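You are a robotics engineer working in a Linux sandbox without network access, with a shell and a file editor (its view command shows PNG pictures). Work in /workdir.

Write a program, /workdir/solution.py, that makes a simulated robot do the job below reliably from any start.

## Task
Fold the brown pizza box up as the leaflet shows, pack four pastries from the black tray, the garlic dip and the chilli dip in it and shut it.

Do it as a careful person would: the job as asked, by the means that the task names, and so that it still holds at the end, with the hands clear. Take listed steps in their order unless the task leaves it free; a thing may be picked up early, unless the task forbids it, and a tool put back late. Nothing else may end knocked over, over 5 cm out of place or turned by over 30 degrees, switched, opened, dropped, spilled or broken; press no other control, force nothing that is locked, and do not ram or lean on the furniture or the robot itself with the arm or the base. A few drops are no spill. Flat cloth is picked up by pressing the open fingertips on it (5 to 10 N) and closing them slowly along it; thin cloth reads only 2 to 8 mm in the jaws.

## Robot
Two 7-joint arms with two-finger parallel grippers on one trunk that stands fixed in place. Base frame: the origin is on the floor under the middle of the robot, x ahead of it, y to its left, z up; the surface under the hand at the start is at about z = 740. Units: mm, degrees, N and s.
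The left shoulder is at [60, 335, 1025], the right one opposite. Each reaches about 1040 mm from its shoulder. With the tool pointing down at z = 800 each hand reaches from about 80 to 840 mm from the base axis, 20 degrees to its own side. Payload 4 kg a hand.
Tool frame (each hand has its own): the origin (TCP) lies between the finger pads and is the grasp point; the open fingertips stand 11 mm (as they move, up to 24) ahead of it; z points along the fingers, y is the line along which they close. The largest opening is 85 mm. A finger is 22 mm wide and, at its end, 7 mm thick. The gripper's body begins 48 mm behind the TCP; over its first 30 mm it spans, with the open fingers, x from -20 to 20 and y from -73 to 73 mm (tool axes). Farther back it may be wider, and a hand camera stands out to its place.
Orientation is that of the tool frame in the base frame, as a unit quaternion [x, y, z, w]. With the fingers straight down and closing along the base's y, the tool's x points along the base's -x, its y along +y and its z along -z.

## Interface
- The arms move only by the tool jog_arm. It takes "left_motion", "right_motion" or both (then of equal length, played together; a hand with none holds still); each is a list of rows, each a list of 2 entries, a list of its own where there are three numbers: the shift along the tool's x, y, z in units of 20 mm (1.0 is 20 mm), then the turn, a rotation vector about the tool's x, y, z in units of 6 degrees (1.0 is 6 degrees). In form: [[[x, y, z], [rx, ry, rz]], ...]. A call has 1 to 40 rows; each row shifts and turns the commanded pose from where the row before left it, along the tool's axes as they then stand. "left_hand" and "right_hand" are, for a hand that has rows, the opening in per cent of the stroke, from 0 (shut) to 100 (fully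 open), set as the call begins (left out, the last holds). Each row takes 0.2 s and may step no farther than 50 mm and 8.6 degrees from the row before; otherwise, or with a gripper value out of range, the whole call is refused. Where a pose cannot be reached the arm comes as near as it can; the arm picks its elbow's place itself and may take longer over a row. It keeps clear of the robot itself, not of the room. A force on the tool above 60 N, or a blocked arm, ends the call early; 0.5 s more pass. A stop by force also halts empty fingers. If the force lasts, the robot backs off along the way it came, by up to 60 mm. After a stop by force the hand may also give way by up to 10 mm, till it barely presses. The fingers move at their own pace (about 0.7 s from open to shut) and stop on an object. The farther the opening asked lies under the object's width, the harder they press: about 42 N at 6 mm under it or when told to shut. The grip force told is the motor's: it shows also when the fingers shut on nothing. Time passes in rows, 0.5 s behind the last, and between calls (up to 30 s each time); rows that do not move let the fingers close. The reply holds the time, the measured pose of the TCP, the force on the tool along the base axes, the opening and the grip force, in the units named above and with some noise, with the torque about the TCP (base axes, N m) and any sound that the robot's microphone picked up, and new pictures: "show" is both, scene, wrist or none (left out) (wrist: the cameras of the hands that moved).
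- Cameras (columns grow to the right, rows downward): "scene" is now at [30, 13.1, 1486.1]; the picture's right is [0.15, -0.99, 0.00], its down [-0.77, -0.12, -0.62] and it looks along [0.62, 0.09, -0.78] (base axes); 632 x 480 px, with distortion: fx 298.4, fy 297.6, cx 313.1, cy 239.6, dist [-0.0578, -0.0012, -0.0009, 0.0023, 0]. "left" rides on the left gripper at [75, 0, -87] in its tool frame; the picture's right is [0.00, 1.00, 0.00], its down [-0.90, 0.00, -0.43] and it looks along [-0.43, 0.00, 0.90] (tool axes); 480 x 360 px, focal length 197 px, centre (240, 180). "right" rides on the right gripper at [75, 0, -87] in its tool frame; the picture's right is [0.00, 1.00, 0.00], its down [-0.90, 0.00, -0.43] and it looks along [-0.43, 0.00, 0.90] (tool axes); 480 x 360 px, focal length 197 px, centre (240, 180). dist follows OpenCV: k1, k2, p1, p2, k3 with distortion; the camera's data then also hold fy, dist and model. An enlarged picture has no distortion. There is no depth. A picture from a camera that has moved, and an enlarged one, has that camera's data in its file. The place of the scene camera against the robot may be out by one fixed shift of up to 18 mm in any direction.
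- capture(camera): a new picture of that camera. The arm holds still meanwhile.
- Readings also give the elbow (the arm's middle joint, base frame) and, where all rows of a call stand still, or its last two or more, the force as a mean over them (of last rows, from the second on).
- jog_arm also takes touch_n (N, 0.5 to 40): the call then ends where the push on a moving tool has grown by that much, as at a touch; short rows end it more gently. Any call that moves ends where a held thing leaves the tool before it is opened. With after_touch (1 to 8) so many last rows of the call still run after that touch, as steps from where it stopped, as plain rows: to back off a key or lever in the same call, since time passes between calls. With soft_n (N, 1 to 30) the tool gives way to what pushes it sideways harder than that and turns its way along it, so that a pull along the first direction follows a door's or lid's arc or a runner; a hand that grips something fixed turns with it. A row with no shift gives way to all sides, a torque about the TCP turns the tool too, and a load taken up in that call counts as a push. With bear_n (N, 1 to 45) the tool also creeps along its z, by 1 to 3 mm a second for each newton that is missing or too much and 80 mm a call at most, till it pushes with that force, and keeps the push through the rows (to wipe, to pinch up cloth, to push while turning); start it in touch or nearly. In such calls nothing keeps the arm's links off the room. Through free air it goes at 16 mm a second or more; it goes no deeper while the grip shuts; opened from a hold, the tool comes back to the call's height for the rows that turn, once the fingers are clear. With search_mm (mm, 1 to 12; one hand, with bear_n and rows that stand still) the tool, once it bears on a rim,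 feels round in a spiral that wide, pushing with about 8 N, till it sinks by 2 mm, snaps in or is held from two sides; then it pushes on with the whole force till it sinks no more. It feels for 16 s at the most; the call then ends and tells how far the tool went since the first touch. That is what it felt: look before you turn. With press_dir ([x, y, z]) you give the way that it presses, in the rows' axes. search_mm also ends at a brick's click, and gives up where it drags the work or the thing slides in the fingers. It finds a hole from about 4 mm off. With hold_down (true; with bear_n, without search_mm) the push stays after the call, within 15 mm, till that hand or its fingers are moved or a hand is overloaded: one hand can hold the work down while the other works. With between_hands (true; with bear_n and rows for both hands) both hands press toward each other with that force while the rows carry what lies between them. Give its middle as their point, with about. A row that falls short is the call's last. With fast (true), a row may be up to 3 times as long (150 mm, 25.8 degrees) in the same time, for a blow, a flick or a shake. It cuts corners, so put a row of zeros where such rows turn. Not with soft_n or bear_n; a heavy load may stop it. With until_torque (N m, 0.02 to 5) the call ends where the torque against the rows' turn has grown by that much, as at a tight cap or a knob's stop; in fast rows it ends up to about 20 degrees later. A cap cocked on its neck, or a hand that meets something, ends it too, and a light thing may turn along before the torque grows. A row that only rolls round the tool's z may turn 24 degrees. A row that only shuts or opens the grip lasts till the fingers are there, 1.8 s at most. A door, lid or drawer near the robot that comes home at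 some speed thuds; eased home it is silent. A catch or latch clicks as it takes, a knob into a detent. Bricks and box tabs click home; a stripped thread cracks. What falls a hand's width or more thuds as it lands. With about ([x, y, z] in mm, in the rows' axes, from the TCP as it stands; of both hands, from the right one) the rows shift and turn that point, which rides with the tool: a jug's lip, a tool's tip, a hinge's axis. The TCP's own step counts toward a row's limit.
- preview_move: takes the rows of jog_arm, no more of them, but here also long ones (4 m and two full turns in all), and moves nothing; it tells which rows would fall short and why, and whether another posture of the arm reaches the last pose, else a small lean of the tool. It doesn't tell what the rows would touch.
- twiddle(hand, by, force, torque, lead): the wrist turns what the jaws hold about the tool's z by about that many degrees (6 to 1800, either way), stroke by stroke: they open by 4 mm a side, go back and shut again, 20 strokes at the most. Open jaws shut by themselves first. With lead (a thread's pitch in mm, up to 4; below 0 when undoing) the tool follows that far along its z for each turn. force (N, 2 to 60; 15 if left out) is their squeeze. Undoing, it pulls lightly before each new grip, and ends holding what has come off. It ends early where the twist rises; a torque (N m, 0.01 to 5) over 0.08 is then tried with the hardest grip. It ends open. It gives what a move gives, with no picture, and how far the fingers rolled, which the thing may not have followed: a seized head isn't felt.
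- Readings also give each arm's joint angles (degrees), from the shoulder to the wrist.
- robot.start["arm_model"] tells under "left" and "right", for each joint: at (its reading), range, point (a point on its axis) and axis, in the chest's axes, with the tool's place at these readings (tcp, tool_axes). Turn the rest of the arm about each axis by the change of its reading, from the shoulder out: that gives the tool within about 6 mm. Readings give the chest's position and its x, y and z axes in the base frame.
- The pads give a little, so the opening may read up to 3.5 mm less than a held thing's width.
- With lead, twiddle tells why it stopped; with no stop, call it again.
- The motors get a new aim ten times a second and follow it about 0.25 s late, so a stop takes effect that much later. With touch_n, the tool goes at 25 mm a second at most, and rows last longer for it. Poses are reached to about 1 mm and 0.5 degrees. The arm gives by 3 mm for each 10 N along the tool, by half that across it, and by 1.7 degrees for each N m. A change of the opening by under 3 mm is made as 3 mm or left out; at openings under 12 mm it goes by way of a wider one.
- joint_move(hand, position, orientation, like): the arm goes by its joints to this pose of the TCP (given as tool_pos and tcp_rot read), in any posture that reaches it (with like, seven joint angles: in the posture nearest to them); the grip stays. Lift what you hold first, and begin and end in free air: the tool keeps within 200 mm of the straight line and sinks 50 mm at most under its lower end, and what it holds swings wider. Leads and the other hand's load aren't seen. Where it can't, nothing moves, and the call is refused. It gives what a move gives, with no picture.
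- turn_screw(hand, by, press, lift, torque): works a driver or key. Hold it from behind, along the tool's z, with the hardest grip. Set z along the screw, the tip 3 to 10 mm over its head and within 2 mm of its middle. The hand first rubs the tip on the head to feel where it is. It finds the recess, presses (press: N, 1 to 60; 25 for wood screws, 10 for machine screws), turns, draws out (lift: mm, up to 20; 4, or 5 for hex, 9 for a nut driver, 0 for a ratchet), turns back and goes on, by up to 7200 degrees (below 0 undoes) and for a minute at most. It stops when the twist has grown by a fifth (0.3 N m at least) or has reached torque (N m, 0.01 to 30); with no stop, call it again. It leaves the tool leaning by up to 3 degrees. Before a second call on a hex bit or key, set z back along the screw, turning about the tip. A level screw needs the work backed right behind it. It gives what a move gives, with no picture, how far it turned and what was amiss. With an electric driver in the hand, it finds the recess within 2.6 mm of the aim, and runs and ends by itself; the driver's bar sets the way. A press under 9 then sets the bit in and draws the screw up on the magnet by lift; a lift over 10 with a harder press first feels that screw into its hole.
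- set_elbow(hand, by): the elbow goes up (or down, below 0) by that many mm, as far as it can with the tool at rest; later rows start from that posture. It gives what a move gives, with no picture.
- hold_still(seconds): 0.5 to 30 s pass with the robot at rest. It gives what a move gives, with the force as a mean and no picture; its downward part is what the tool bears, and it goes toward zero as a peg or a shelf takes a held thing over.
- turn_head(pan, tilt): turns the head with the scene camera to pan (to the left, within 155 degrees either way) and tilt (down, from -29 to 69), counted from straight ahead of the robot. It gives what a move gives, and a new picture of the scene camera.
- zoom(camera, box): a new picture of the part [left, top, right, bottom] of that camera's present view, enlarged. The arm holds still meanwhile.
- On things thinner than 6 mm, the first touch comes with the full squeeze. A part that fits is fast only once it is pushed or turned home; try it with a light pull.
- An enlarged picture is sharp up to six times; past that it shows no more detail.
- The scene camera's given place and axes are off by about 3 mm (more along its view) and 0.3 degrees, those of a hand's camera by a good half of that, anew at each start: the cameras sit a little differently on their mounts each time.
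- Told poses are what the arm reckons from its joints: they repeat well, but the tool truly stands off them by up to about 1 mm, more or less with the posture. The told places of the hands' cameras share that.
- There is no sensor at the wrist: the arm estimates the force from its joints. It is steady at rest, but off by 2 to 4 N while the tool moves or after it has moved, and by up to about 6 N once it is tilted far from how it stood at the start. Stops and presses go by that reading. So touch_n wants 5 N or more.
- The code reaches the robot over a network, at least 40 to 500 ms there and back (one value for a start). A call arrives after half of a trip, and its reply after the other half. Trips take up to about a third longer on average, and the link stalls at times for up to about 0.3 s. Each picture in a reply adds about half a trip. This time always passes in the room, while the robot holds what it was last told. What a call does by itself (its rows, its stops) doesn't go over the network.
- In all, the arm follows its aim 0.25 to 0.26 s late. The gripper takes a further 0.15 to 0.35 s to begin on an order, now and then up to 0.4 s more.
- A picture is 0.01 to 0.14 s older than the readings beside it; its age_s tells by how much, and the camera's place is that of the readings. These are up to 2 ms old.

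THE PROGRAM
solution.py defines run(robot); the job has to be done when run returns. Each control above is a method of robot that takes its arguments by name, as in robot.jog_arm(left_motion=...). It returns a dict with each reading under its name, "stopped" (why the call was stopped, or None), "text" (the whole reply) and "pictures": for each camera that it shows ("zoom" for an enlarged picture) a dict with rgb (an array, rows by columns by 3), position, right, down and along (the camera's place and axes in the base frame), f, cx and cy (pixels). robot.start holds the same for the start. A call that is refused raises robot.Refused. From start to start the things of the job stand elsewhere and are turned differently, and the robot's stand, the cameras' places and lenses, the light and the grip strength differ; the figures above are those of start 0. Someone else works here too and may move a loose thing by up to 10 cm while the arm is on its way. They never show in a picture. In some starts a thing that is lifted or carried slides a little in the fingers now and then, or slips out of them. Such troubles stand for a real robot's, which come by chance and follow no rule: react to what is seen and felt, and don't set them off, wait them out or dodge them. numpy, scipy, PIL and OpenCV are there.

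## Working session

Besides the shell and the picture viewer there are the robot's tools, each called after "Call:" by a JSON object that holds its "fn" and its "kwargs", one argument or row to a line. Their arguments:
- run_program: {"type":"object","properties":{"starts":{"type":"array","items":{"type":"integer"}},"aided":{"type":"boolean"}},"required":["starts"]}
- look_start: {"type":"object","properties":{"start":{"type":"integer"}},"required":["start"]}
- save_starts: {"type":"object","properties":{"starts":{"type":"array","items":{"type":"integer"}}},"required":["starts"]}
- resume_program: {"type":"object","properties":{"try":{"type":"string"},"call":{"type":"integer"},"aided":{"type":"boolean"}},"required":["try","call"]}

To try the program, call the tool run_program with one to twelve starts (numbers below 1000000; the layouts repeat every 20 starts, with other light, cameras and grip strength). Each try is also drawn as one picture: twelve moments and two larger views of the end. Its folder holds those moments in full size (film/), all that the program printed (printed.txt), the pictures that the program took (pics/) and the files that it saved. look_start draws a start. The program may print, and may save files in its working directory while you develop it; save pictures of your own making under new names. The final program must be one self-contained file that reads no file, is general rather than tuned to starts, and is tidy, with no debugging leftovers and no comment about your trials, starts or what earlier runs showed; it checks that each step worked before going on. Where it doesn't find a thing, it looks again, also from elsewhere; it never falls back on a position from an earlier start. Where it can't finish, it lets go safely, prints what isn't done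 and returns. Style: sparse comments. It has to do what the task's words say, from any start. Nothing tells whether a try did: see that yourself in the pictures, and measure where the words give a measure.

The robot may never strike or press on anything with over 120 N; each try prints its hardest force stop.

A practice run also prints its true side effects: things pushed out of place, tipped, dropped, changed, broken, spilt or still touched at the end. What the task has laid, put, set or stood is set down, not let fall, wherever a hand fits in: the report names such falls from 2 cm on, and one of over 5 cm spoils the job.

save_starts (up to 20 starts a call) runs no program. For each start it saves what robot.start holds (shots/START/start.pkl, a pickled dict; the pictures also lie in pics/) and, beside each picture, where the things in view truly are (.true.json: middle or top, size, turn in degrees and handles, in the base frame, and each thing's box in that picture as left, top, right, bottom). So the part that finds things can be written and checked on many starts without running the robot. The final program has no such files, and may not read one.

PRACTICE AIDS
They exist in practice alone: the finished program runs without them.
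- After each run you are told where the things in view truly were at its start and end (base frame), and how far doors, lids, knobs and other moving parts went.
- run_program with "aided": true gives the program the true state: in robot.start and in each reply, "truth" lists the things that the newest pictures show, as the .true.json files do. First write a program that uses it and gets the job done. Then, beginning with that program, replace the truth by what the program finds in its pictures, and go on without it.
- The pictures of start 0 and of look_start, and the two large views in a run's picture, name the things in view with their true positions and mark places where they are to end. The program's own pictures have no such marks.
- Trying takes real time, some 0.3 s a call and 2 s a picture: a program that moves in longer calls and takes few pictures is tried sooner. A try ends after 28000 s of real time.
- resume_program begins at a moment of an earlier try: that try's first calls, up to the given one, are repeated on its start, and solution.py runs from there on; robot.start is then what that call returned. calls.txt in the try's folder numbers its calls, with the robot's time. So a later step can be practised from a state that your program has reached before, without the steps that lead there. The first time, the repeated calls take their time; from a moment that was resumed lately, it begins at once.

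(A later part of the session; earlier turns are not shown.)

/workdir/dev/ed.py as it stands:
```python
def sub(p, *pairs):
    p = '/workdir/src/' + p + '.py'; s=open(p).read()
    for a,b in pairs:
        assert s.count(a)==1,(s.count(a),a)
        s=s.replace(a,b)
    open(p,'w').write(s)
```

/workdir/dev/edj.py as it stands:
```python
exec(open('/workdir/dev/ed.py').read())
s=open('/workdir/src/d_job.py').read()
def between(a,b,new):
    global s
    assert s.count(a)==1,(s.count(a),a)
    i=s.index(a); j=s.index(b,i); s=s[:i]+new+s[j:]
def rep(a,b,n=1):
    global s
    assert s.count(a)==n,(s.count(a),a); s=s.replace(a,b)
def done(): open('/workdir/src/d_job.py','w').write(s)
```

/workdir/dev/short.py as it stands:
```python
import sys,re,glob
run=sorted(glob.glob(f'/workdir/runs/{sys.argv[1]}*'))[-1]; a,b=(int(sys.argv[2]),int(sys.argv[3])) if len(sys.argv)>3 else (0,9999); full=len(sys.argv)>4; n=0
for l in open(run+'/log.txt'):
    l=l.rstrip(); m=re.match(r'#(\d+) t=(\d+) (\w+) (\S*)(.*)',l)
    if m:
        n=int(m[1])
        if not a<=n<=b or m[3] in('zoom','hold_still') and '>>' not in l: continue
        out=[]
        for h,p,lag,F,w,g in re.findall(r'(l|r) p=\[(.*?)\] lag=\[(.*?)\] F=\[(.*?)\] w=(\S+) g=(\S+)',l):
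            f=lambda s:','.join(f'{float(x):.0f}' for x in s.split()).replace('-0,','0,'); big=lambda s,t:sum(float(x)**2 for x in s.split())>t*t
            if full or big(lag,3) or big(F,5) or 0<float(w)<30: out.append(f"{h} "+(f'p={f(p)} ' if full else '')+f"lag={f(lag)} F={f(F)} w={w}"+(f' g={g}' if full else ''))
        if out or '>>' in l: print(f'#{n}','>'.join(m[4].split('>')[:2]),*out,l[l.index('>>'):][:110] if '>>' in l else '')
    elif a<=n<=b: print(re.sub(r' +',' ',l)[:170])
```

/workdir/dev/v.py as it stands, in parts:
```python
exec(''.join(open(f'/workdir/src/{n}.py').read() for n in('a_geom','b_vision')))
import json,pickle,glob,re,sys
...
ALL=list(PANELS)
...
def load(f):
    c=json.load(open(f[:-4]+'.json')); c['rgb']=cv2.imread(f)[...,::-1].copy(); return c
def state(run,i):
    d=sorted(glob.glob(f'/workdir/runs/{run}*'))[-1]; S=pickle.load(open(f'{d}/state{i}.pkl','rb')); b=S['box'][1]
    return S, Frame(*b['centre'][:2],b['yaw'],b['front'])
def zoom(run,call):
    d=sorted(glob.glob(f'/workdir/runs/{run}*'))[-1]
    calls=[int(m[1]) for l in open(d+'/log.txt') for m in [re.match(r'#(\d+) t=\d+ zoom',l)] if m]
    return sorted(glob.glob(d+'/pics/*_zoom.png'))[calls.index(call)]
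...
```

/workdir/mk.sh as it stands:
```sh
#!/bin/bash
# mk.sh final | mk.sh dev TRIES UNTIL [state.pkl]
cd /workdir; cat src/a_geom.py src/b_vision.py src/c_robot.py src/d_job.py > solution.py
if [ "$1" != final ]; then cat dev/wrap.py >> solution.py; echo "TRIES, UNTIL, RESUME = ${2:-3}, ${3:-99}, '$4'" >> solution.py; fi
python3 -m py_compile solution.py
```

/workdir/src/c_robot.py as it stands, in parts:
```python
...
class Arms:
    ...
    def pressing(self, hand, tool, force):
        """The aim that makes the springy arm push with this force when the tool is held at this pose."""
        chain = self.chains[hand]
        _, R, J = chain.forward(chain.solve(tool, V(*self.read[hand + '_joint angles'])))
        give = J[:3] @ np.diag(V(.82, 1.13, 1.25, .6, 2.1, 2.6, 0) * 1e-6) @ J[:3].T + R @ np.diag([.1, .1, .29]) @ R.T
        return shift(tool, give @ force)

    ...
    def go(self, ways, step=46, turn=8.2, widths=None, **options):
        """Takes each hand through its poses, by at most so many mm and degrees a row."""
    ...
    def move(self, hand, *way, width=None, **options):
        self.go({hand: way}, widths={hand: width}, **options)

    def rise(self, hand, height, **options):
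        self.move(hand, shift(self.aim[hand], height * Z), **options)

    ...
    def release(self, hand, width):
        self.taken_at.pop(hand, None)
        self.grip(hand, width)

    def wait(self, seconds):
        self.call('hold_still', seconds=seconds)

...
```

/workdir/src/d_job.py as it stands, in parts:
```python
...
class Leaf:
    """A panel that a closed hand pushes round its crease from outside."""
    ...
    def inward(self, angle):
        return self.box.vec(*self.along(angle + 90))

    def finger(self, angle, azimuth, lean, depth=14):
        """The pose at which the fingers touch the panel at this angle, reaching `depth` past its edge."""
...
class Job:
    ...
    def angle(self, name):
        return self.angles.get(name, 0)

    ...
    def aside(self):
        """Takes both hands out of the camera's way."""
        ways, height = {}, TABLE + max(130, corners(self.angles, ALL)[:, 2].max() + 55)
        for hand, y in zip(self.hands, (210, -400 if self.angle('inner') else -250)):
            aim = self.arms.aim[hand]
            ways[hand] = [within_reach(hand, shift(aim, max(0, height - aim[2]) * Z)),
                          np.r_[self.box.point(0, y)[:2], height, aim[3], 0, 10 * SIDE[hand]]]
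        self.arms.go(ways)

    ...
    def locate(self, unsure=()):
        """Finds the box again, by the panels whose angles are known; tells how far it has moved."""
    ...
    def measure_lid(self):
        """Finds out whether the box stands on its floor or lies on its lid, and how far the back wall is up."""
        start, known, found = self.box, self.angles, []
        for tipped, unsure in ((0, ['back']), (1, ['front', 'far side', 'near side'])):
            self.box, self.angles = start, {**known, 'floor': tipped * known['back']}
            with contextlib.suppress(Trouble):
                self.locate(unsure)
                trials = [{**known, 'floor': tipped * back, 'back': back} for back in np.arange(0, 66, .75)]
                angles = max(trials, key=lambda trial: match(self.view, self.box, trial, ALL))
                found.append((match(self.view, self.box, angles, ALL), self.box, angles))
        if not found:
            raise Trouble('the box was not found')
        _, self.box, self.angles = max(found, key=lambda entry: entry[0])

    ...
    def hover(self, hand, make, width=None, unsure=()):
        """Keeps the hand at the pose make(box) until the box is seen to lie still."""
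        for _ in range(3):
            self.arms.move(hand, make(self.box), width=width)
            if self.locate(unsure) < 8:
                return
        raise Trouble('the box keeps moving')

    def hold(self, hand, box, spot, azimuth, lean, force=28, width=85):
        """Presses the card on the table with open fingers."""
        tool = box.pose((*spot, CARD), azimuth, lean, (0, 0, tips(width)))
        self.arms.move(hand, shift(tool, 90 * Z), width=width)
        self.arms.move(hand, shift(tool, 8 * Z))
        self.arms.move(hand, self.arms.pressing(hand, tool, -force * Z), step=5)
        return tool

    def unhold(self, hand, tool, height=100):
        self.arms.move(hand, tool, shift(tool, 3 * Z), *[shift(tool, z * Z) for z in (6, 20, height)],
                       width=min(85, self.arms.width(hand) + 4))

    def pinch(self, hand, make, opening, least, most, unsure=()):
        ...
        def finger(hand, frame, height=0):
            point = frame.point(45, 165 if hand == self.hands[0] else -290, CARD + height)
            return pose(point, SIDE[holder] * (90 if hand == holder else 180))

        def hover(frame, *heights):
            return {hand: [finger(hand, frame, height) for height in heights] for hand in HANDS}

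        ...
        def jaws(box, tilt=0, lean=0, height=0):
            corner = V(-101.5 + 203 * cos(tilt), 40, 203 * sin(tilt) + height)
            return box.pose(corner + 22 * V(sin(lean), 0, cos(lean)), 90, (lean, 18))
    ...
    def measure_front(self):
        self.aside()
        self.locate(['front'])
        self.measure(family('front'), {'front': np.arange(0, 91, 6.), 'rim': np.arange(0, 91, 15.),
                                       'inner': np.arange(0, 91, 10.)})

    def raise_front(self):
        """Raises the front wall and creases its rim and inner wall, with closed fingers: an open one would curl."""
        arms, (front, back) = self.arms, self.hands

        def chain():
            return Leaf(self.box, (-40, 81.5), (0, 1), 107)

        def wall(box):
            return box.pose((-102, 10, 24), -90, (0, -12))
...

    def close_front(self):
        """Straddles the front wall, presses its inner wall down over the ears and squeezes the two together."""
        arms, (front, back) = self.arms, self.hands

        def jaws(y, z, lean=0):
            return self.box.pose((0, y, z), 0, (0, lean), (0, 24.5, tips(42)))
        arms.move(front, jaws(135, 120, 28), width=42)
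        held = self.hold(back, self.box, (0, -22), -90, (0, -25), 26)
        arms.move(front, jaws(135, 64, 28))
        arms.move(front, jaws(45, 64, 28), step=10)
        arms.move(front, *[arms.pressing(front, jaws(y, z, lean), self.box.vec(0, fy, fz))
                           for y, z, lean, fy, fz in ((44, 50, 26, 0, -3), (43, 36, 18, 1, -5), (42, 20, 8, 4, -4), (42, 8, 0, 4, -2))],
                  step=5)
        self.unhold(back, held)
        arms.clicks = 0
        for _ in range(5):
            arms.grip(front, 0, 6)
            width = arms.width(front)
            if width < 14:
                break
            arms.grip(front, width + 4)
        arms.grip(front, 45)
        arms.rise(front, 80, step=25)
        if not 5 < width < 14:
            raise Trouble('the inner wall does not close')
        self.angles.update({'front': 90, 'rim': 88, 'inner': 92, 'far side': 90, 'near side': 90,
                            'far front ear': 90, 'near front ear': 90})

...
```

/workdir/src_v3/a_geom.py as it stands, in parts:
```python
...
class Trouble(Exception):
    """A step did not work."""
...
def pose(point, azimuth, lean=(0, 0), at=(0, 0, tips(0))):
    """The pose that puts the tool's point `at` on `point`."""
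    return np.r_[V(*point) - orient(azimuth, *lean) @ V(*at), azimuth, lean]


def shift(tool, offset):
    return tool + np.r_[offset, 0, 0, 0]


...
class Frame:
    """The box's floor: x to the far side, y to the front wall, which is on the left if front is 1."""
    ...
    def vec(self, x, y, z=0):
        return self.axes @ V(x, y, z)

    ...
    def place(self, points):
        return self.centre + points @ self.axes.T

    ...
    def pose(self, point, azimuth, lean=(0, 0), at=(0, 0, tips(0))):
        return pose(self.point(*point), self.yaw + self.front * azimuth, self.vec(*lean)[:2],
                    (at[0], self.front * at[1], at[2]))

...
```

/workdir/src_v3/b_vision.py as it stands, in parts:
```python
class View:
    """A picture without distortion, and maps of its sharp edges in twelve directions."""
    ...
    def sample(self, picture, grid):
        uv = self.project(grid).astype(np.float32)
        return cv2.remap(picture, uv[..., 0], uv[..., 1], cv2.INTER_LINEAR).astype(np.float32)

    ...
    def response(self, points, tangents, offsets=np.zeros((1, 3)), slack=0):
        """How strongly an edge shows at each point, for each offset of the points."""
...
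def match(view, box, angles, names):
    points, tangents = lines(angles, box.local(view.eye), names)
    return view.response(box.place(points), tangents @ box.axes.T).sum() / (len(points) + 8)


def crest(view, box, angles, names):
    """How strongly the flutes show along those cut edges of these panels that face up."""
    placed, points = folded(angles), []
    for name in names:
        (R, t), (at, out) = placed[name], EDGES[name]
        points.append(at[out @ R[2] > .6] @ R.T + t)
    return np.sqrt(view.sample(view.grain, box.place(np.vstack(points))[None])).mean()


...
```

```bash
cd /workdir; cat > /tmp/e.py <<'E'
exec(open('/workdir/dev/edj.py').read())
sub('b_vision',("""    return view.response(box.place(points), tangents @ box.axes.T).sum() / (len(points) + 8)
""","""    return sum(view.response(box.place(points), tangents @ box.axes.T, slack=slack).sum()
               for slack in (0, 2)) / (2 * len(points) + 16)
"""),("""    return np.sqrt(view.sample(view.grain, box.place(np.vstack(points))[None])).mean()
""","""    flutes = np.sqrt(view.sample(view.grain, box.place(np.vstack(points))[None])).mean()
    return flutes + .25 * match(view, box, angles, names)
"""),('''"""How strongly the flutes show along those cut edges of these panels that face up."""''','''"""How well upright panels fit: mostly by the flutes in the cut edges that face up."""'''))
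E
python3 /tmp/e.py; cp /tmp/panelset.pkl /tmp/panelset0.pkl; python3 dev/panelset.py
cat > /tmp/w.py <<'E'
import pickle,numpy as np
R=pickle.load(open('/tmp/panelset.pkl','rb')); R0=pickle.load(open('/tmp/panelset0.pkl','rb'))
n=0; M=[]
for ((d,step,f,b,name,tr),mf,m1,cr),(_,mf0,_,cr0) in zip(R,R0):
    low=mf[:53].argmax(); h=cr[50:].argmax()+50; r=h if mf[h]>.7*mf[low] else low
    low0=mf0[:53].argmax(); h0=cr0.argmax(); r0=h0 if mf0[h0]>.7*mf0[low0] else low0
    if abs(r-r0)>2 or tr is not None and abs(r-tr)>4: print(d[-12:],name,tr,r,r0,low,f'{mf[low]:.2f} {mf[h]:.2f}')
    if name!='flap' and r>55: M.append((name,mf[h],mf[low]))
for nm in set(m[0] for m in M):
    a=np.array([m[1:] for m in M if m[0]==nm]); print(nm,len(a),a.min(0).round(2),a.max(0).round(2),(a[:,0]-.7*a[:,1]).min().round(2))
E
python3 /tmp/w.py | sed 's/np.int64//g'
cat > /tmp/w.py <<'E'
exec(open('/workdir/dev/v.py').read())
S,box=state('059_start214',8)
f=zoom('059_start214',217)
view=View(load(f),S['fix'][1])
box=Frame(479.8,-46.8,-.2,box.front); A={**S['angles'][1],'floor':0,'near wing':0}
for w in (0,96): print([(a,round(float(match(view,box,{**A,'near wing':w,'back':a},ALL)),2)) for a in range(6,50,3)])
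E
python3 /tmp/w.py
```

```text
204 204
s/035_start9 flap 57 52 52 52 0.87 0.87
052_start205 flap 56 44 44 44 0.65 0.27
059_start214 near wing None 95 0 0 0.08 1.10
near wing 23 [0.58 0.01] [1.52 0.21] 0.52
far side 65 [ 0.75 -0.01] [1.4  1.02] 0.04
far wing 22 [0.66 0.11] [1.21 0.46] 0.53
near side 64 [0.57 0.  ] [1.39 0.53] 0.28
[(6, 0.43), (9, 0.44), (12, 0.5), (15, 0.45), (18, 0.38), (21, 0.34), (24, 0.34), (27, 0.37), (30, 0.44), (33, 0.5), (36, 0.54), (39, 0.45), (42, 0.46), (45, 0.46), (48, 0.44)]
[(6, 0.4), (9, 0.45), (12, 0.51), (15, 0.42), (18, 0.36), (21, 0.31), (24, 0.3), (27, 0.33), (30, 0.38), (33, 0.43), (36, 0.6), (39, 0.5), (42, 0.4), (45, 0.42), (48, 0.41)]
```

```bash
cd /workdir; cat > /tmp/e.py <<'E'
exec(open('/workdir/dev/edj.py').read())
rep("""                angles = max(trials, key=lambda trial: match(self.view, self.box, trial, ALL))
""","""                angles = max(trials, key=lambda trial: match(self.view, self.box, trial, ALL)
                             - .003 * abs(trial['back'] - known['back']))
""")
between("    def raise_front(self):","    def close_front(self):",'''    def lift_front(self, under):
        """Lifts the box by its near side, so that a finger fits under the flat front wall at the pose under()."""
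        arms, (front, back) = self.arms, self.hands

        def wall(box):
            return box.pose((-102, 10, 24), -90, (0, -12))
        arms.go({front: [shift(under(), self.box.vec(0, 25, 100))], back: [shift(wall(self.box), 90 * Z)]},
                widths={front: 0, back: 55})
        self.pinch(back, wall, 55, 1, 8, ['front'])
        arms.move(back, shift(wall(self.box), self.box.vec(7, 0, 60)), step=12)
        arms.move(front, shift(under(), self.box.vec(0, 22, 100)), shift(under(), self.box.vec(0, 22, 12)))
        arms.move(front, shift(under(), self.box.vec(0, 4, 7)), under(), step=8)
        arms.move(back, shift(wall(self.box), self.box.vec(2, 0, 12)), step=8)
        arms.release(back, 45)
        arms.rise(back, 70)

    def raise_front(self):
        """Raises the front wall and creases its rim and inner wall, with closed fingers: an open one would curl."""
        arms, (front, back) = self.arms, self.hands

        def pushing(angle, depth=14):
            chain = Leaf(self.box, (-40, 81.5), (0, 1), 107)
            tool = chain.finger(angle, np.interp(angle, (30, 80), (-90, 0)), (0, np.interp(angle, (15, 88), (48, 12))), depth)
            return arms.pressing(front, tool, np.interp(angle, (16, 18, 70, 86), (0, 3, 3, 1)) * chain.inward(angle))

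        def nail(y, z, lean):
            return self.box.pose((-40, y, z), 0, (0, lean))
        if self.retry:
            self.measure_front()
        start = max(18, self.angle('front') - 20)
        if self.angle('front') < 24:
            self.lift_front(lambda: pushing(16, 22))
        else:
            arms.move(front, *[shift(pushing(start), self.box.vec(0, 12, z)) for z in (100, 0)], width=0)
        held = self.hold(back, self.box, (0, -22), -90, (0, -25), 26)
        self.locate(['front'])
        arms.move(front, *map(pushing, np.linspace(start, 86, 10)), step=12)
        roll = ((81, 91, 12, -3, -1), (70, 86, 12, -3, -3), (62, 77, 12, -2, -5), (57, 65, 12, 0, -5), (56, 55, 12, 0, -6),
                (55, 42, 10, 2, -7), (54, 29, 6, 3, -6), (56, 20, 2, 4, -4))
        arms.move(front, *[arms.pressing(front, nail(y, z, lean), self.box.vec(0, fy, fz)) for y, z, lean, fy, fz in roll], step=5)
        arms.wait(1.5)
        arms.move(front, nail(48, 35, 8), nail(45, 60, 12), nail(60, 115, 12), step=12)
        self.unhold(back, held)
        self.measure_front()
        if self.angle('front') < 30 or self.angle('rim') + self.angle('inner') < 50:
            raise Trouble('the front wall has not taken its creases')

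''')
rep("""        arms.move(front, jaws(135, 120, 28), width=42)
        held""","""        self.hover(front, lambda box: jaws(135, 120, 28), 42, ['front'])
        held""")
done()
E
python3 /tmp/e.py; cat dev/dry.py | head -70
python3 - <<'E'
import pickle
for r in ('059_start210','059_start213','059_start215'):
    print(r,pickle.load(open(f'/workdir/runs/{r}/state4.pkl','rb'))['n'])
E
```

```text
import pickle,glob,json,sys,traceback,collections
exec(''.join(open(f'/workdir/src/{n}.py').read() for n in('a_geom','b_vision','c_robot','d_job')))
np.set_printoptions(precision=0,suppress=True)
def hand_points(P, w):
    R = orient(*P[3:]); a = tips(w); S = []
    for g in (-1, 1):
        S += [(0, g * (w / 2 + 4), a - d, 10) for d in (8, 22, 36)] + [(0, g * (w / 4 + 18), -28, 16), (0, g * (46 + w / 8), -62, 19), (0, g * 25, -62, 20)]
    S += [(0, 0, -z, 42) for z in (100, 130)] + [(0, 0, -z, 47) for z in (165, 200, 240, 280, 310)] + [(75, 0, -90, 18), (-45, 0, -115, 22), (55, -25, -165, 26), (55, 25, -165, 26)]
    S = np.array(S, float)
    return P[:3] + S[:, :3] @ R.T, S[:, 3]
src=''.join(open(f'/workdir/src/{n}.py').read() for n in('a_geom','b_vision','c_robot','d_job')).split('\n')
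def where(): 
    f=[f for f in traceback.extract_stack() if f.name in Job.__dict__ and f.name not in('attempt','steps')]
    return '>'.join(f'{x.name}:{x.lineno}' for x in f)
W=collections.defaultdict(dict)
def note(kind,value,limit,s):
    if value<limit: k=(kind,where()); W[k][s]=min(W[k].get(s,1e9),round(value))
class Refused(Exception): pass
for s in map(int,sys.argv[1:] or range(20)):
    d=pickle.load(open(f'/workdir/shots/{s}/start.pkl','rb')); c=dict(d['pictures']['scene']); j=json.load(open(glob.glob(f'/workdir/shots/{s}/**/*scene.json',recursive=True)[0]))
    K=V((c['f'],0,c['cx']),(0,j.get('fy',c['f']),c['cy']),(0,0,1)); K2=K.copy(); K2[1,1]=c['f']; c['rgb']=cv2.undistort(c['rgb'],K,V(*j['dist']),None,K2); v=View(c)
    T={}
    for f in glob.glob(f'/workdir/shots/{s}/**/*.true.json',recursive=True):
        e=json.load(open(f)); e=e if isinstance(e,list) else e.get('things',e)
        for t in e: T[t['name']+str(t.get('centre')) if t['name']=='pastry' else t['name']]=t
    b=T['brown pizza box']; fr=1 if abs(b['yaw'])>90 else -1; B=Frame(*b['centre'][:2],wrap(b['yaw']+180*(fr>0)),fr)
    seen=fit(v,B,{},ALL,25,2)[0]; v.correct((np.eye(3),B.centre-seen.centre))
    goods=[(t['name'],V(*t['centre'][:2],t['yaw']*(t['name']=='pastry'),0)) for t in T.values() if t['name'] in KINDS]
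    class R: start=d; Refused=Refused
    job=Job(R); A=job.arms; job.box=B; job.edge=table_edge(v)
    edge=job.edge; P=np.stack(np.meshgrid(np.arange(edge-192,edge+600,2.5),span(650,2.5),indexing='ij'),-1); m=np.zeros(P.shape[:2],np.uint8)
    ps=V(*[g[1] for g in goods if g[0]=='pastry']); ds=V(*[g[1] for g in goods if g[0]!='pastry'])
    for pts,size in((ps,(150,65)),(ds,(100,55))):
        u=unit(np.linalg.svd(pts[:,:2]-pts[:,:2].mean(0))[2][0]); q=P-pts[:,:2].mean(0); m|=((abs(q@u)<size[0])&(abs(q@V(-u[1],u[0]))<size[1]))
    foot=edge+375; m|=(P[...,0]>foot)&(abs(P[...,1]-B.centre[1]+40)<260)
    room=object.__new__(Room); room.corner=P[0,0]; room.free=(cv2.distanceTransform(1-m,cv2.DIST_L2,5)-cv2.distanceTransform(m,cv2.DIST_L2,5))*2.5; job.room=room
    wd=dict.fromkeys(HANDS,85.); TT=[0]
    def swing(h,t): A.aim[h]=t
    A.swing=swing; A.sync=lambda h:None; A.measured=lambda h:A.aim[h]; A.pressing=lambda h,t,f:t; A.squeeze=lambda h:3; A.force=lambda h:0; A.width=lambda h:(3 if wd[h]<1 and 'start_crease' in where() and 'take_front' not in where() or wd[h]<1 and not job.angle('inner') and 'front_wall' not in where() or 'pinch' in where() and not job.angle('inner') else 9.5 if wd[h]<1 else wd[h])
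    rows=collections.defaultdict(list)
    def row(h,t): A.aim[h]=t; rows[h].append(t); return 0
    A.row=row
    def call(control,**kw):
        TT[0]+=kw.get('seconds',.8); A.clicks=2
        for h in HANDS:
            if h+'_hand' in kw: wd[h]=kw[h+'_hand']*.85
        n=max([len(r) for r in rows.values()]+[0]); TT[0]+=.2*n
        for i in range(n):
            Ps={h:rows[h][i] if rows[h] else A.aim[h] for h in HANDS}; pts={h:hand_points(Ps[h],wd[h]) for h in HANDS}
            (p,r),(q,t)=pts.values(); note('hands',(norm(p[:,None]-q)-r[:,None]-t).min(),8,s)
            for h in HANDS:
                if not rows[h]: continue
                p,r=pts[h]; w=wrist_reach(h,Ps[h]); note('far '+h,718-w,0,s); note('close '+h,w-255,0,s)
                note('az '+h,min(135-Ps[h][3]*SIDE[h],205+Ps[h][3]*SIDE[h]),0,s)
                note('robot',(p[:,0]-r-PLATE)[p[:,2]-r<745].min(initial=99),2,s)
                k=(p[:,2]-r<TABLE+223)&(abs(p[:,1]-B.centre[1]+40)<260+r); note('leaflet',((foot+(p[:,2]-TABLE)*.6-p[:,0])*.857-r)[k].min(initial=99),8,s)
                low=p[:,2]-r<TABLE+12
                if low.any() and 'pack' not in where(): note('tray',min(room.clearance(x[None])-y for x,y in zip(p[low],r[low])),0,s)
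                if 'pack' in where() and not any(k in where() for k in('set_down','filled')): note('box',job.room_for(Ps[h],wd[h],34 if h in A.taken_at else 11),4,s)
                if 'pack' not in where(): note('goods',min((np.maximum(norm(p[:,:2]-g[1][:2])-30,p[:,2]-TABLE-29)-r).min() for g in goods) if not job.packed else 99,3,s)
        rows.clear(); return dict(text='',stopped=None)
    A.call=call
    job.locate=lambda unsure=():(note('room',room.clearance(job.box.place(OUTLINE[OUTLINE[:,1]<(85 if job.angle('inner') else 999)])),0,s) if not job.angle('back') else 0) or 0
    def ms(side): job.angles[side]=90; job.angles.update({e:(85 if 'ears' in where() else -25) for e in family(side)[1:]})
    job.measure_panel=lambda n:ms(n) if 'side' in n else job.angles.update({n:57 if n=='flap' else 95}); job.measure_lid=lambda:job.angles.update(back=38,floor=38*bool(job.angle('floor'))); job.demand=lambda *a:None; CN=collections.Counter(); job.measure=lambda names,r:(CN.update(r.keys()),job.angles.update({n:{'back':38,'lid':0 if len(r)>1 else 90}.get(n,job.angle(n) if CN[n]%2 else 57 if n=='flap' else 92) for n in r}))
    def gauge(view,box,angles,ranges,names): return {**angles,**{n:57 if n=='flap' else 90 for n in ranges}}
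    left=list(goods); cur=[0]
    def seek(kind):
        i=min((i for i,g in enumerate(left) if g[0]==kind),key=lambda i:norm(left[i][1][:2]-job.box.centre[:2])); cur[0]=left.pop(i)[1]; return cur[0]
    job.looks=lambda kind:[[seek(kind)]]; job.outside=lambda *a:[cur[0]]; job.wrist_view=lambda h:None
059_start210 96
059_start213 101
059_start215 96
```

```bash
cd /workdir; sed -i "s/    left=list(goods); cur=\[0\]/    job.measure_front=lambda:(job.aside(),job.angles.update(front=52,rim=56,inner=32))\n    left=list(goods); cur=[0]/" dev/dry.py; time python3 dev/dry.py 2>&1 | tail -40 | cut -c1-200; ./mk.sh dev 4 7 /workdir/runs/059_start210/state4.pkl
```

```text
0 edge 349.0 45[387. 121.] 70[501. 121.] 69 44 19 13 41 72 29 29 22[501. 121.] 16 25 23 23 23 31 26 41 total 660
1 edge 249.0 43[331. -43.] 64[437. -35.] 69 44 19 13 41 72 29 29 22[437. -35.] 16 23 23 23 23 31 26 41 total 650
2 edge 299.0 43[339. -27.] 64[481. -19.] 69 44 19 13 41 72 29 29 22[481. -19.] 16 23 22 22 21 31 26 41 total 645
3 edge 301.0 45[339.  93.] 71[477.  93.] 69 44 19 13 41 72 29 29 22[477.  93.] 16 23 22 21 23 31 26 41 total 655
4 edge 250.0 42[331.  88.] 70[420.  88.] 69 44 19 13 43 73 29 29 22[432. 136.] 16 21 23 26 25 31 27 41 total 662
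5 edge 350.0 44[388. 106.] 70[502. 106.] 69 44 19 13 41 72 29 29 22[502. 106.] 16 23 23 22 23 31 26 41 total 655
6 edge 351.0 45[389.  15.] 64[503.  15.] 69 44 19 13 41 72 29 29 22[503.  15.] 16 23 22 22 23 31 26 41 total 649
7 edge 351.0 45[389. 150.] 70[503. 146.] 69 44 19 13 41 72 29 29 22[503. 146.] 16 23 24 22 21 31 26 41 total 655
8 edge 299.0 43[339.  86.] 71[487.  94.] 69 44 19 13 41 72 29 29 22[487.  94.] 16 23 21 22 21 31 26 41 total 652
9 edge 201.0 42[322. 114.] 69[389. 130.] 69 44 19 13 41 75 29 29 22[389. 130.] 16 23 22 21 21 31 26 41 total 651
10 edge 301.0 44[339.  47.] 71[483.  43.] 69 44 19 13 41 72 29 29 22[483.  43.] 16 21 24 22 23 28 26 41 total 652
11 edge 394.0 44[432. -33.] 64[546. -33.] 69 44 19 13 41 73 29 29 22[546. -33.] 16 23 24 22 23 28 26 41 total 648
12 edge 350.0 43[388.  86.] 70[502.  86.] 69 44 19 13 43 72 29 29 22[502. 118.] 16 21 22 22 23 31 28 41 total 655
13 edge 301.0 44[339. -54.] 64[477. -54.] 69 44 19 13 41 72 29 29 22[477. -54.] 16 23 22 22 23 28 26 41 total 646
14 edge 299.0 46[339. -49.] 64[481. -49.] 69 44 19 13 41 72 29 29 22[481. -49.] 16 23 22 21 21 31 27 41 total 650
15 edge 350.0 43[388. -27.] 64[502. -19.] 69 44 19 13 41 72 29 29 22[502. -19.] 16 23 23 23 23 31 26 41 total 650
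16 edge 400.0 46[438.  49.] 70[552.  49.] 69 44 19 13 41 72 29 29 22[552.  49.] 16 23 21 22 21 28 26 41 total 651
17 edge 350.0 45[388. -62.] 64[502. -62.] 69 44 19 13 41 73 29 29 22[502. -62.] 16 23 26 23 23 31 28 41 total 657
18 edge 251.0 44[331. -78.] 70[439. -78.] 69 44 19 13 41 72 29 29 22[439. -78.] 16 30 27 29 29 28 22 43 total 675
19 edge 350.0 45[388.   7.] 64[502.  -1.] 69 44 19 13 43 72 29 29 22[502.  19.] 16 23 21 22 21 32 26 41 total 651
close right lay_on_lid:1299>start_crease:1276 n 1 [(9, -12)]
close right lay_on_lid:1299>start_crease:1279 n 1 [(9, -9)]
goods raise_front:1145>lift_front:1125 n 1 [(4, 2)]
room far_side:990>slide_to_edge:969 n 3 [(14, -22), (0, -15), (7, -5)]
real	1m17.499s
user	1m16.676s
sys	0m0.223s
```

Call:
{"fn": "resume_program", "kwargs": {
  "try": "059_start210",
  "call": 96,
  "aided": true
}}

```text
start 210: the program ran to its end; ended at 331 s after 44 calls; force stops 0; side effects: none; picture: runs/066_start210/film.png
truly, at the start (base frame, mm): brown pizza box middle [476.0, 64.0, 741.0], turned -176.0 degrees; pastry middle [526.0, 404.0, 755.0], turned -58.0 degrees; brown pizza box inside top [476.0, 62.0, 743.0], turned -176.0 degrees; pastry middle [584.0, 440.0, 755.0], turned -55.0 degrees; pastry middle [468.0, 369.0, 755.0], turned -61.0 degrees; pastry middle [410.0, 333.0, 755.0], turned -64.0 degrees; garlic dip middle [479.0, -394.0, 756.0], turned 71.0 degrees; chilli dip middle [564.0, -424.0, 756.0], turned 71.0 degrees; brown pizza box inner wall middle [464.0, 228.0, 741.0], turned to -0.0 degrees (shut 90.0, open 0.0); brown pizza box lid middle [492.0, -145.0, 741.0], turned to 0.0 degrees (shut 90.0, open 0.0); black tray middle [497.0, 386.0, 745.0], turned -59.0 degrees;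 brown pizza box right lid wing middle [376.0, -157.0, 741.0], turned to 0.0 degrees (shut 90.0, open 0.0); brown pizza box wall top middle [466.0, 199.0, 741.0], turned to -0.0 degrees (shut 90.0, open 0.0); brown pizza box back wall middle [484.0, -43.0, 741.0], turned to -0.0 degrees (shut 90.0, open 0.0); brown pizza box front wall middle [468.0, 171.0, 741.0], turned to -0.0 degrees (shut 90.0, open 0.0); brown pizza box right back ear middle [358.0, -53.0, 741.0], turned to 0.0 degrees (shut 90.0, open 0.0)
truly, at the end (base frame, mm): brown pizza box middle [489.0, 40.0, 741.0], turned -177.0 degrees; pastry middle [526.0, 404.0, 755.0], turned -58.0 degrees; brown pizza box inside top [489.0, 38.0, 743.0], turned -177.0 degrees; pastry middle [584.0, 440.0, 755.0], turned -55.0 degrees; pastry middle [468.0, 369.0, 755.0], turned -61.0 degrees; pastry middle [410.0, 333.0, 755.0], turned -64.0 degrees; garlic dip middle [479.0, -394.0, 756.0], turned 71.0 degrees; chilli dip middle [564.0, -424.0, 756.0], turned 71.0 degrees; brown pizza box wall top middle [486.0, 118.0, 793.0], turned to 85.7 degrees (shut 90.0, open 0.0); brown pizza box left front ear middle [558.0, 121.0, 767.0], turned to 89.6 degrees (shut 90.0, open 0.0); brown pizza box inner wall middle [486.0, 114.0, 768.0], turned to 93.5 degrees (shut 90.0, open 0.0); brown pizza box front wall middle [486.0, 122.0, 767.0], turned to 89.4 degrees (shut 90.0, open 0.0); brown pizza box left side middle [591.0, 44.0, 767.0], turned to 89.8 degrees (shut 90.0, open 0.0); brown pizza box lid middle [499.0, -169.0, 743.0], turned to -0.9 degrees (shut 90.0, open 0.0); brown pizza box right front ear middle [414.0, 115.0, 767.0], turned to 89.6 degrees (shut 90.0, open 0.0); brown pizza box lid flap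 middle [503.0, -267.0, 744.0], turned to 0.2 degrees (shut 90.0, open 0.0)
truly, parts that move: brown pizza box inner wall turns from 90 (shut) to 0 (open) degrees: -0 at the start, -0 to 109.5 on the way, 93.5 at the end; brown pizza box lid turns from 90 (shut) to 0 (open) degrees: 0 at the start, -0.9 to 0 on the way, -0.9 at the end; brown pizza box right lid wing turns from 90 (shut) to 0 (open) degrees: 0 at the start, 0 to 1.4 on the way, 1.3 at the end; brown pizza box wall top turns from 90 (shut) to 0 (open) degrees: -0 at the start, -0.1 to 97.5 on the way, 85.7 at the end; brown pizza box back wall turns from 90 (shut) to 0 (open) degrees: -0 at the start, -0 to 4.2 on the way, 1.7 at the end; brown pizza box front wall turns from 90 (shut) to 0 (open) degrees: -0 at the start, -0.2 to 90.1 on the way, 89.4 at the end; brown pizza box right back ear turns from 90 (shut) to 0 (open) degrees: 0 at the start, 0 to 86.7 on the way, 86.3 at the end; brown pizza box lid flap turns from 90 (shut) to 0 (open) degrees: 0 at the start, 0 to 0.2 on the way, 0.2 at the end
```

```bash
cd /workdir; python3 dev/short.py 066 96 145 full | cut -c1-200
```

```text
#97 raise_front:1145>lift_front:1120 l p=440,273,868,-89,-1,48 lag=0,0,1 F=-1,0,-1 w=0.0 g=24.8 r p=381,53,878,-89,0,-12 lag=1,-1,1 F=0,-1,-1 w=54.9 g=0.0 
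#98 raise_front:1145>lift_front:1122 r p=382,38,856,-89,0,-12 lag=1,-1,1 F=0,0,1 w=54.9 g=0.0 
 LOC [483.2 48.9],1.0 moved=1 score=0.82 err=[0.2 1.9],-0.0 tilt=0 Rs=84 Rfe=70 Rbe=87
#100 raise_front:1145>lift_front:1122 r p=381,52,788,-89,0,-12 lag=2,0,1 F=-2,-1,-0 w=54.9 g=0.0 
#101 raise_front:1145>lift_front:1122 r p=381,52,788,-89,0,-12 lag=1,0,1 F=-2,-1,-1 w=2.8 g=27.4 
#102 raise_front:1145>lift_front:1123 r p=388,52,848,-89,0,-12 lag=1,0,2 F=-1,-1,-1 w=2.8 g=28.0 
#103 raise_front:1145>lift_front:1124 l p=440,269,780,-89,-1,48 lag=0,0,1 F=0,0,-0 w=0.0 g=24.7 
#104 raise_front:1145>lift_front:1125 l p=440,247,768,-89,-1,48 lag=0,0,1 F=0,0,0 w=0.0 g=25.1 
#105 raise_front:1145>lift_front:1126 r p=383,52,800,-89,0,-12 lag=2,0,1 F=0,0,2 w=2.8 g=27.7 
#106 raise_front:1145>lift_front:1127 r p=383,52,800,-89,0,-12 lag=2,0,1 F=0,0,-0 w=44.8 g=0.1 
#107 raise_front:1145>lift_front:1128 r p=383,52,870,-89,0,-12 lag=1,0,2 F=0,0,-1 w=44.8 g=0.1 
#108 raise_front:1148>hold:907 r p=484,22,842,-89,0,-25 lag=-1,2,-1 F=-1,-1,0 w=84.7 g=0.0 
#109 raise_front:1148>hold:908 r p=484,22,760,-89,0,-25 lag=0,2,1 F=-1,0,2 w=85.0 g=0.4 
#110 raise_front:1148>hold:909 r p=480,19,736,-89,0,-25 lag=3,6,21 F=-2,0,36 w=85.8 g=2.1 
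 LOC [488.8 47.1],0.7 moved=6 score=0.64 err=[1.8 3.1],0.8 tilt=0 Rs=87 Ls=82 Rbe=86 Lbe=86 fw=10 wt=5 iw=4
#112 raise_front:1150 l p=447,148,857,1,0,13 lag=-1,0,1 F=1,2,-1 w=0.0 g=24.5 
#113 raise_front:1153 l p=447,106,782,1,0,2 lag=0,-6,6 F=0,-7,9 w=0.0 g=25.0 
#115 raise_front:1155 l p=448,112,879,1,0,12 lag=-2,0,1 F=0,1,-2 w=0.0 g=24.7 
#116 raise_front:1156>unhold:913 r p=484,22,852,-89,0,-25 lag=1,1,-1 F=-2,0,-0 w=84.7 g=0.1 
#117 raise_front:1157>measure_front:1109 l p=486,257,870,1,0,10 lag=0,0,1 F=0,-1,1 w=0.0 g=24.7 r p=492,-203,870,-89,0,-10 lag=1,1,-2 F=0,0,-0 w=84.7 g=0.2 
 LOC [488. 46.1],0.9 moved=2 score=0.41 err=[0. 2.1],0.9 tilt=0 Lfe=87 fw=49 wt=54 iw=32
 EST Rs=84 Ls=81 Rfe=70 Lfe=70 Rbe=84 Lbe=84 fw=54 wt=15 iw=70 clicks 0 edge 298.0
=== 5 fold its inner wall from call 119
#120 close_front:1167>hover:899 l p=485,213,868,1,0,28 lag=-1,-1,1 F=0,2,-1 w=42.3 g=0.0 
 LOC [483.5 47.4],2.2 moved=7 score=0.36 err=[-4.5 3.4],2.2 tilt=0 Rfe=87 Lfe=87 fw=49 wt=54 iw=32
#122 close_front:1168>hold:907 r p=484,21,842,-88,1,-25 lag=0,0,-0 F=-2,-1,-1 w=84.7 g=0.0 
#123 close_front:1168>hold:908 r p=484,21,760,-88,1,-25 lag=0,-1,-0 F=-1,0,-0 w=84.7 g=0.1 
#124 close_front:1168>hold:909 r p=481,18,736,-88,1,-25 lag=3,3,21 F=-4,-3,35 w=85.8 g=2.0 
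#125 close_front:1169 l p=477,214,812,2,-1,28 lag=-2,0,2 F=0,1,-1 w=42.3 g=0.0 
#126 close_front:1170 l p=480,124,812,2,-1,28 lag=-1,0,1 F=0,4,-0 w=42.3 g=0.9 
#127 close_front:1171 l p=481,117,769,2,0,0 lag=-2,-1,2 F=-2,-1,2 w=42.3 g=1.0 
#128 close_front:1174>unhold:913 r p=484,21,852,-88,1,-25 lag=0,0,-1 F=-2,-1,-0 w=84.7 g=0.0 
#129 close_front:1177 l p=481,117,769,2,0,0 lag=-1,0,0 F=-1,0,-1 w=9.1 g=28.2 
#130 close_front:1182 l p=481,117,769,2,0,0 lag=-1,0,1 F=0,0,-0 w=45.1 g=0.1 
#131 close_front:1183 l p=481,117,849,2,0,0 lag=0,0,1 F=-1,0,-0 w=45.1 g=0.1 
 EST Rs=90 Ls=90 Rfe=90 Lfe=90 Rbe=84 Lbe=84 fw=90 wt=88 iw=92 clicks 0 edge 298.0
=== 6 lock the tabs from call 131
#132 lock_front:1192 l p=430,135,864,2,0,0 lag=-1,0,1 F=-1,-1,-1 w=0.0 g=25.9 r p=493,-194,894,2,0,-4 lag=0,-1,-0 F=0,0,-1 w=84.7 g=0.1 
 LOC [490. 40.1],2.7 moved=11 score=0.74 err=[0. 1.1],0.7 tilt=0 Rs=90 Rfe=90 Lfe=90 fw=90 wt=78 iw=101
#134 lock_front:1196 l p=436,116,822,3,0,0 lag=-1,0,1 F=0,0,1 w=0.0 g=26.6 
#135 lock_front:1197 l p=433,117,806,3,0,0 lag=0,-2,11 F=-2,1,20 w=0.0 g=23.2 >> heard: click, click
#136 lock_front:1198 l p=436,116,842,3,0,0 lag=-1,0,2 F=-1,0,-1 w=0.0 g=26.5 
#137 lock_front:1196 l p=536,120,822,3,0,0 lag=-1,0,1 F=-1,0,-1 w=0.0 g=26.3 
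#138 lock_front:1197 l p=532,122,804,3,0,0 lag=1,-2,13 F=-2,1,20 w=0.0 g=23.5 
#139 lock_front:1198 l p=536,120,842,3,0,0 lag=-2,0,1 F=0,0,-2 w=0.0 g=26.0 
#140 lock_front:1199 l p=536,120,872,3,0,0 lag=-1,0,2 F=0,0,-1 w=0.0 g=25.9 
 EST Rs=90 Ls=90 Rfe=90 Lfe=90 Rbe=84 Lbe=84 fw=90 wt=88 iw=92 clicks 2 edge 298.0
```

```bash
cd /workdir; cat > /tmp/e.py <<'E'
exec(open('/workdir/dev/edj.py').read())
rep("-400 if self.angle('inner') else -250","-400 if self.angle('front') else -250")
rep("""        self.unhold(back, held)
        self.measure_front()
""","""        self.unhold(back, held)
        self.angles['front'] = 50
        self.measure_front()
""")
done()
E
python3 /tmp/e.py; ./mk.sh dev 4 7 /workdir/runs/059_start215/state4.pkl
```

```text
(no output)
```

Call:
{"fn": "resume_program", "kwargs": {
  "try": "059_start215",
  "call": 96,
  "aided": true
}}

```text
start 215: the program ran to its end; ended at 408 s after 76 calls; force stops 1, the hardest at 64 N; side effects: pz box front is still touched; pz box inner is still touched; picture: runs/067_start215/film.png
truly, at the start (base frame, mm): brown pizza box middle [512.0, -27.0, 741.0], turned 177.0 degrees; pastry middle [474.0, 405.0, 755.0], turned 62.0 degrees; brown pizza box inside top [512.0, -29.0, 743.0], turned 177.0 degrees; pastry middle [589.0, 332.0, 755.0], turned 56.0 degrees; pastry middle [531.0, 369.0, 755.0], turned 59.0 degrees; pastry middle [646.0, 296.0, 755.0], turned 53.0 degrees; garlic dip middle [611.0, -423.0, 756.0], turned 48.0 degrees; chilli dip middle [678.0, -483.0, 756.0], turned 48.0 degrees; black tray middle [560.0, 351.0, 745.0], turned 58.0 degrees; brown pizza box inner wall middle [522.0, 137.0, 741.0], turned to -0.0 degrees (shut 90.0, open 0.0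); brown pizza box wall top middle [521.0, 109.0, 741.0], turned to -0.0 degrees (shut 90.0, open 0.0); brown pizza box lid middle [500.0, -236.0, 741.0], turned to 0.0 degrees (shut 90.0, open 0.0); brown pizza box front wall middle [519.0, 80.0, 741.0], turned to -0.0 degrees (shut 90.0, open 0.0); brown pizza box back wall middle [506.0, -134.0, 741.0], turned to -0.0 degrees (shut 90.0, open 0.0); brown pizza box left front ear middle [646.0, 72.0, 741.0], turned to -0.0 degrees (shut 90.0, open 0.0); brown pizza box left lid wing middle [616.0, -246.0, 741.0], turned to 0.0 degrees (shut 90.0, open 0.0)
truly, at the end (base frame, mm): brown pizza box middle [510.0, 28.0, 820.0], turned 177.0 degrees; pastry middle [474.0, 405.0, 755.0], turned 62.0 degrees; brown pizza box inside top [510.0, 26.0, 821.0], turned 177.0 degrees; pastry middle [589.0, 332.0, 755.0], turned 56.0 degrees; pastry middle [531.0, 369.0, 755.0], turned 59.0 degrees; pastry middle [646.0, 296.0, 755.0], turned 53.0 degrees; garlic dip middle [619.0, -447.0, 756.0], turned 52.0 degrees; chilli dip middle [690.0, -502.0, 756.0], turned 52.0 degrees; brown pizza box inner wall middle [515.0, 125.0, 915.0], turned to 45.7 degrees (shut 90.0, open 0.0); brown pizza box wall top middle [515.0, 136.0, 890.0], turned to 17.6 degrees (shut 90.0, open 0.0); brown pizza box front wall middle [515.0, 120.0, 866.0], turned to 37.0 degrees (shut 90.0, open 0.0); brown pizza box right front ear middle [440.0, 101.0, 870.0], turned to 83.1 degrees (shut 90.0, open 0.0); brown pizza box left front ear middle [586.0, 93.0, 870.0], turned to 83.9 degrees (shut 90.0, open 0.0); brown pizza box back wall middle [504.0, -75.0, 788.0], turned to 4.3 degrees (shut 90.0, open 0.0); brown pizza box right back ear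 middle [431.0, -54.0, 820.0], turned to 83.9 degrees (shut 90.0, open 0.0); brown pizza box left back ear middle [579.0, -60.0, 820.0], turned to 85.9 degrees (shut 90.0, open 0.0)
truly, parts that move: brown pizza box inner wall turns from 90 (shut) to 0 (open) degrees: -0 at the start, -0 to 118.4 on the way, 45.7 at the end; brown pizza box wall top turns from 90 (shut) to 0 (open) degrees: -0 at the start, -0.2 to 53.8 on the way, 17.6 at the end; brown pizza box lid turns from 90 (shut) to 0 (open) degrees: 0 at the start, -0.9 to 0 on the way, -0.9 at the end; brown pizza box front wall turns from 90 (shut) to 0 (open) degrees: -0 at the start, -1.9 to 91.2 on the way, 37 at the end; brown pizza box back wall turns from 90 (shut) to 0 (open) degrees: -0 at the start, -0 to 15.2 on the way, 4.3 at the end; brown pizza box left front ear turns from 90 (shut) to 0 (open) degrees: -0 at the start, -64.2 to 123.5 on the way, 83.9 at the end; brown pizza box left lid wing turns from 90 (shut) to 0 (open) degrees: 0 at the start, 0 to 0.1 on the way, 0.1 at the end; brown pizza box right lid wing turns from 90 (shut) to 0 (open) degrees: 0 at the start, 0 to 1.4 on the way, 1.3 at the end
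TROUBLE #113 stopped in row 24 (left hand): the force on the tool passed its limit at 64 N (the readings are from after the stop); the commanded pose is now the me ['raise_front:1153', 'move:679', 'go:672']
TROUBLE #152 the inner wall does not close ['close_front:1186']
TROUBLE #160 the box was not found ['close_front:1168', 'hover:900', 'locate:1677']
TROUBLE #165 the box was not found ['close_front:1168', 'hover:900', 'locate:1677']
TROUBLE #170 the box was not found ['close_front:1168', 'hover:900', 'locate:1677']
FAILED fold its inner wall the box was not found
```

```bash
cd /workdir; python3 dev/short.py 067 96 145 | cut -c1-200
```

```text
 LOC [506. -20.],-0.7 moved=0 score=0.83 err=[2. 1.],0.2 tilt=0 Rs=84 Rfe=71 Lfe=71 Rbe=85
#101 raise_front:1145>lift_front:1122 r lag=0,0,-1 F=0,1,-0 w=2.8 
#102 raise_front:1145>lift_front:1123 r lag=0,0,0 F=1,1,-1 w=2.8 
#105 raise_front:1145>lift_front:1126 r lag=1,0,0 F=0,-1,2 w=2.8 
#110 raise_front:1148>hold:909 r lag=4,3,20 F=-1,0,36 w=85.8 
 LOC [510.2 -23. ],-0.9 moved=6 score=0.58 err=[1.2 1. ],0.1 tilt=0 Rs=87 Ls=84 Rbe=84 Lbe=86 fw=10 wt=5 iw=4
#113 raise_front:1153 l lag=1,-3,40 F=-1,4,5 w=0.0 >> stops so far: 1, the hardest at 64 N | stopped in row 24 (left hand): the force on the tool passed its limi
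TROUBLE stopped in row 24 (left hand): the force on the tool passed its limit at 64 N (the readings are from after the stop); the commanded pose is now the measured one [
 EST Rs=82 Ls=85 Rfe=70 Lfe=70 Rbe=86 Lbe=86 clicks 0 edge 350.0
#114  >> stops so far: 1, the hardest at 64 N
#115  >> stops so far: 1, the hardest at 64 N
#116  >> stops so far: 1, the hardest at 64 N
#117  >> stops so far: 1, the hardest at 64 N
#118 raise_front:1142>measure_front:1109 >> stops so far: 1, the hardest at 64 N
 LOC [505.2 -64.2],-3.5 moved=47 score=0.66 err=[1.2 0.8],-0.5 tilt=0 Lbe=86 wt=26 iw=22
#120 raise_front:1147 >> stops so far: 1, the hardest at 64 N
#121 raise_front:1148>hold:907 >> stops so far: 1, the hardest at 64 N
#122 raise_front:1148>hold:908 >> stops so far: 1, the hardest at 64 N
#123 raise_front:1148>hold:909 r lag=4,2,19 F=-2,-1,38 w=85.8 >> stops so far: 1, the hardest at 64 N
 LOC [505. -64.5],-3.5 moved=0 score=0.68 err=[1. 0.5],-0.5 tilt=0 Rs=83 Ls=83 Rbe=84 Lbe=86 fw=50 wt=26 iw=22
#125 raise_front:1150 >> stops so far: 1, the hardest at 64 N
#126 raise_front:1153 l lag=-2,-3,2 F=2,-4,2 w=0.0 >> stops so far: 1, the hardest at 64 N
#127 raise_front:1154 >> stops so far: 1, the hardest at 64 N
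#128 raise_front:1155 >> stops so far: 1, the hardest at 64 N
#129 raise_front:1156>unhold:913 >> stops so far: 1, the hardest at 64 N
#130 raise_front:1158>measure_front:1109 >> stops so far: 1, the hardest at 64 N
 LOC [503.5 -64. ],-3.1 moved=2 score=0.51 err=[-0.5 1. ],-0.1 tilt=0 Rfe=87 Lfe=87 fw=51 wt=28 iw=63
 EST Rs=82 Ls=85 Rfe=70 Lfe=70 Rbe=86 Lbe=86 fw=54 wt=0 iw=90 clicks 0 edge 350.0
=== 5 fold its inner wall from call 131
#132 close_front:1168>hover:899 >> stops so far: 1, the hardest at 64 N
 LOC [503.8 -64. ],-3.2 moved=0 score=0.74 err=[-0.2 1. ],-0.2 tilt=0 Rs=90 Rfe=87 Lfe=87 fw=51 wt=28 iw=63
#134 close_front:1169>hold:907 >> stops so far: 1, the hardest at 64 N
#135 close_front:1169>hold:908 >> stops so far: 1, the hardest at 64 N
#136 close_front:1169>hold:909 r lag=3,3,19 F=-2,0,38 w=85.8 >> stops so far: 1, the hardest at 64 N
#137 close_front:1170 >> stops so far: 1, the hardest at 64 N
#138 close_front:1171 l lag=0,1,1 F=3,4,-0 w=42.0 >> stops so far: 1, the hardest at 64 N
#139 close_front:1172 >> stops so far: 1, the hardest at 64 N
#140 close_front:1175>unhold:913 >> stops so far: 1, the hardest at 64 N
#141 close_front:1178 >> stops so far: 1, the hardest at 64 N
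#142 close_front:1182 >> stops so far: 1, the hardest at 64 N
#143 close_front:1178 >> stops so far: 1, the hardest at 64 N
#144 close_front:1182 >> stops so far: 1, the hardest at 64 N
#145 close_front:1178 >> stops so far: 1, the hardest at 64 N
```

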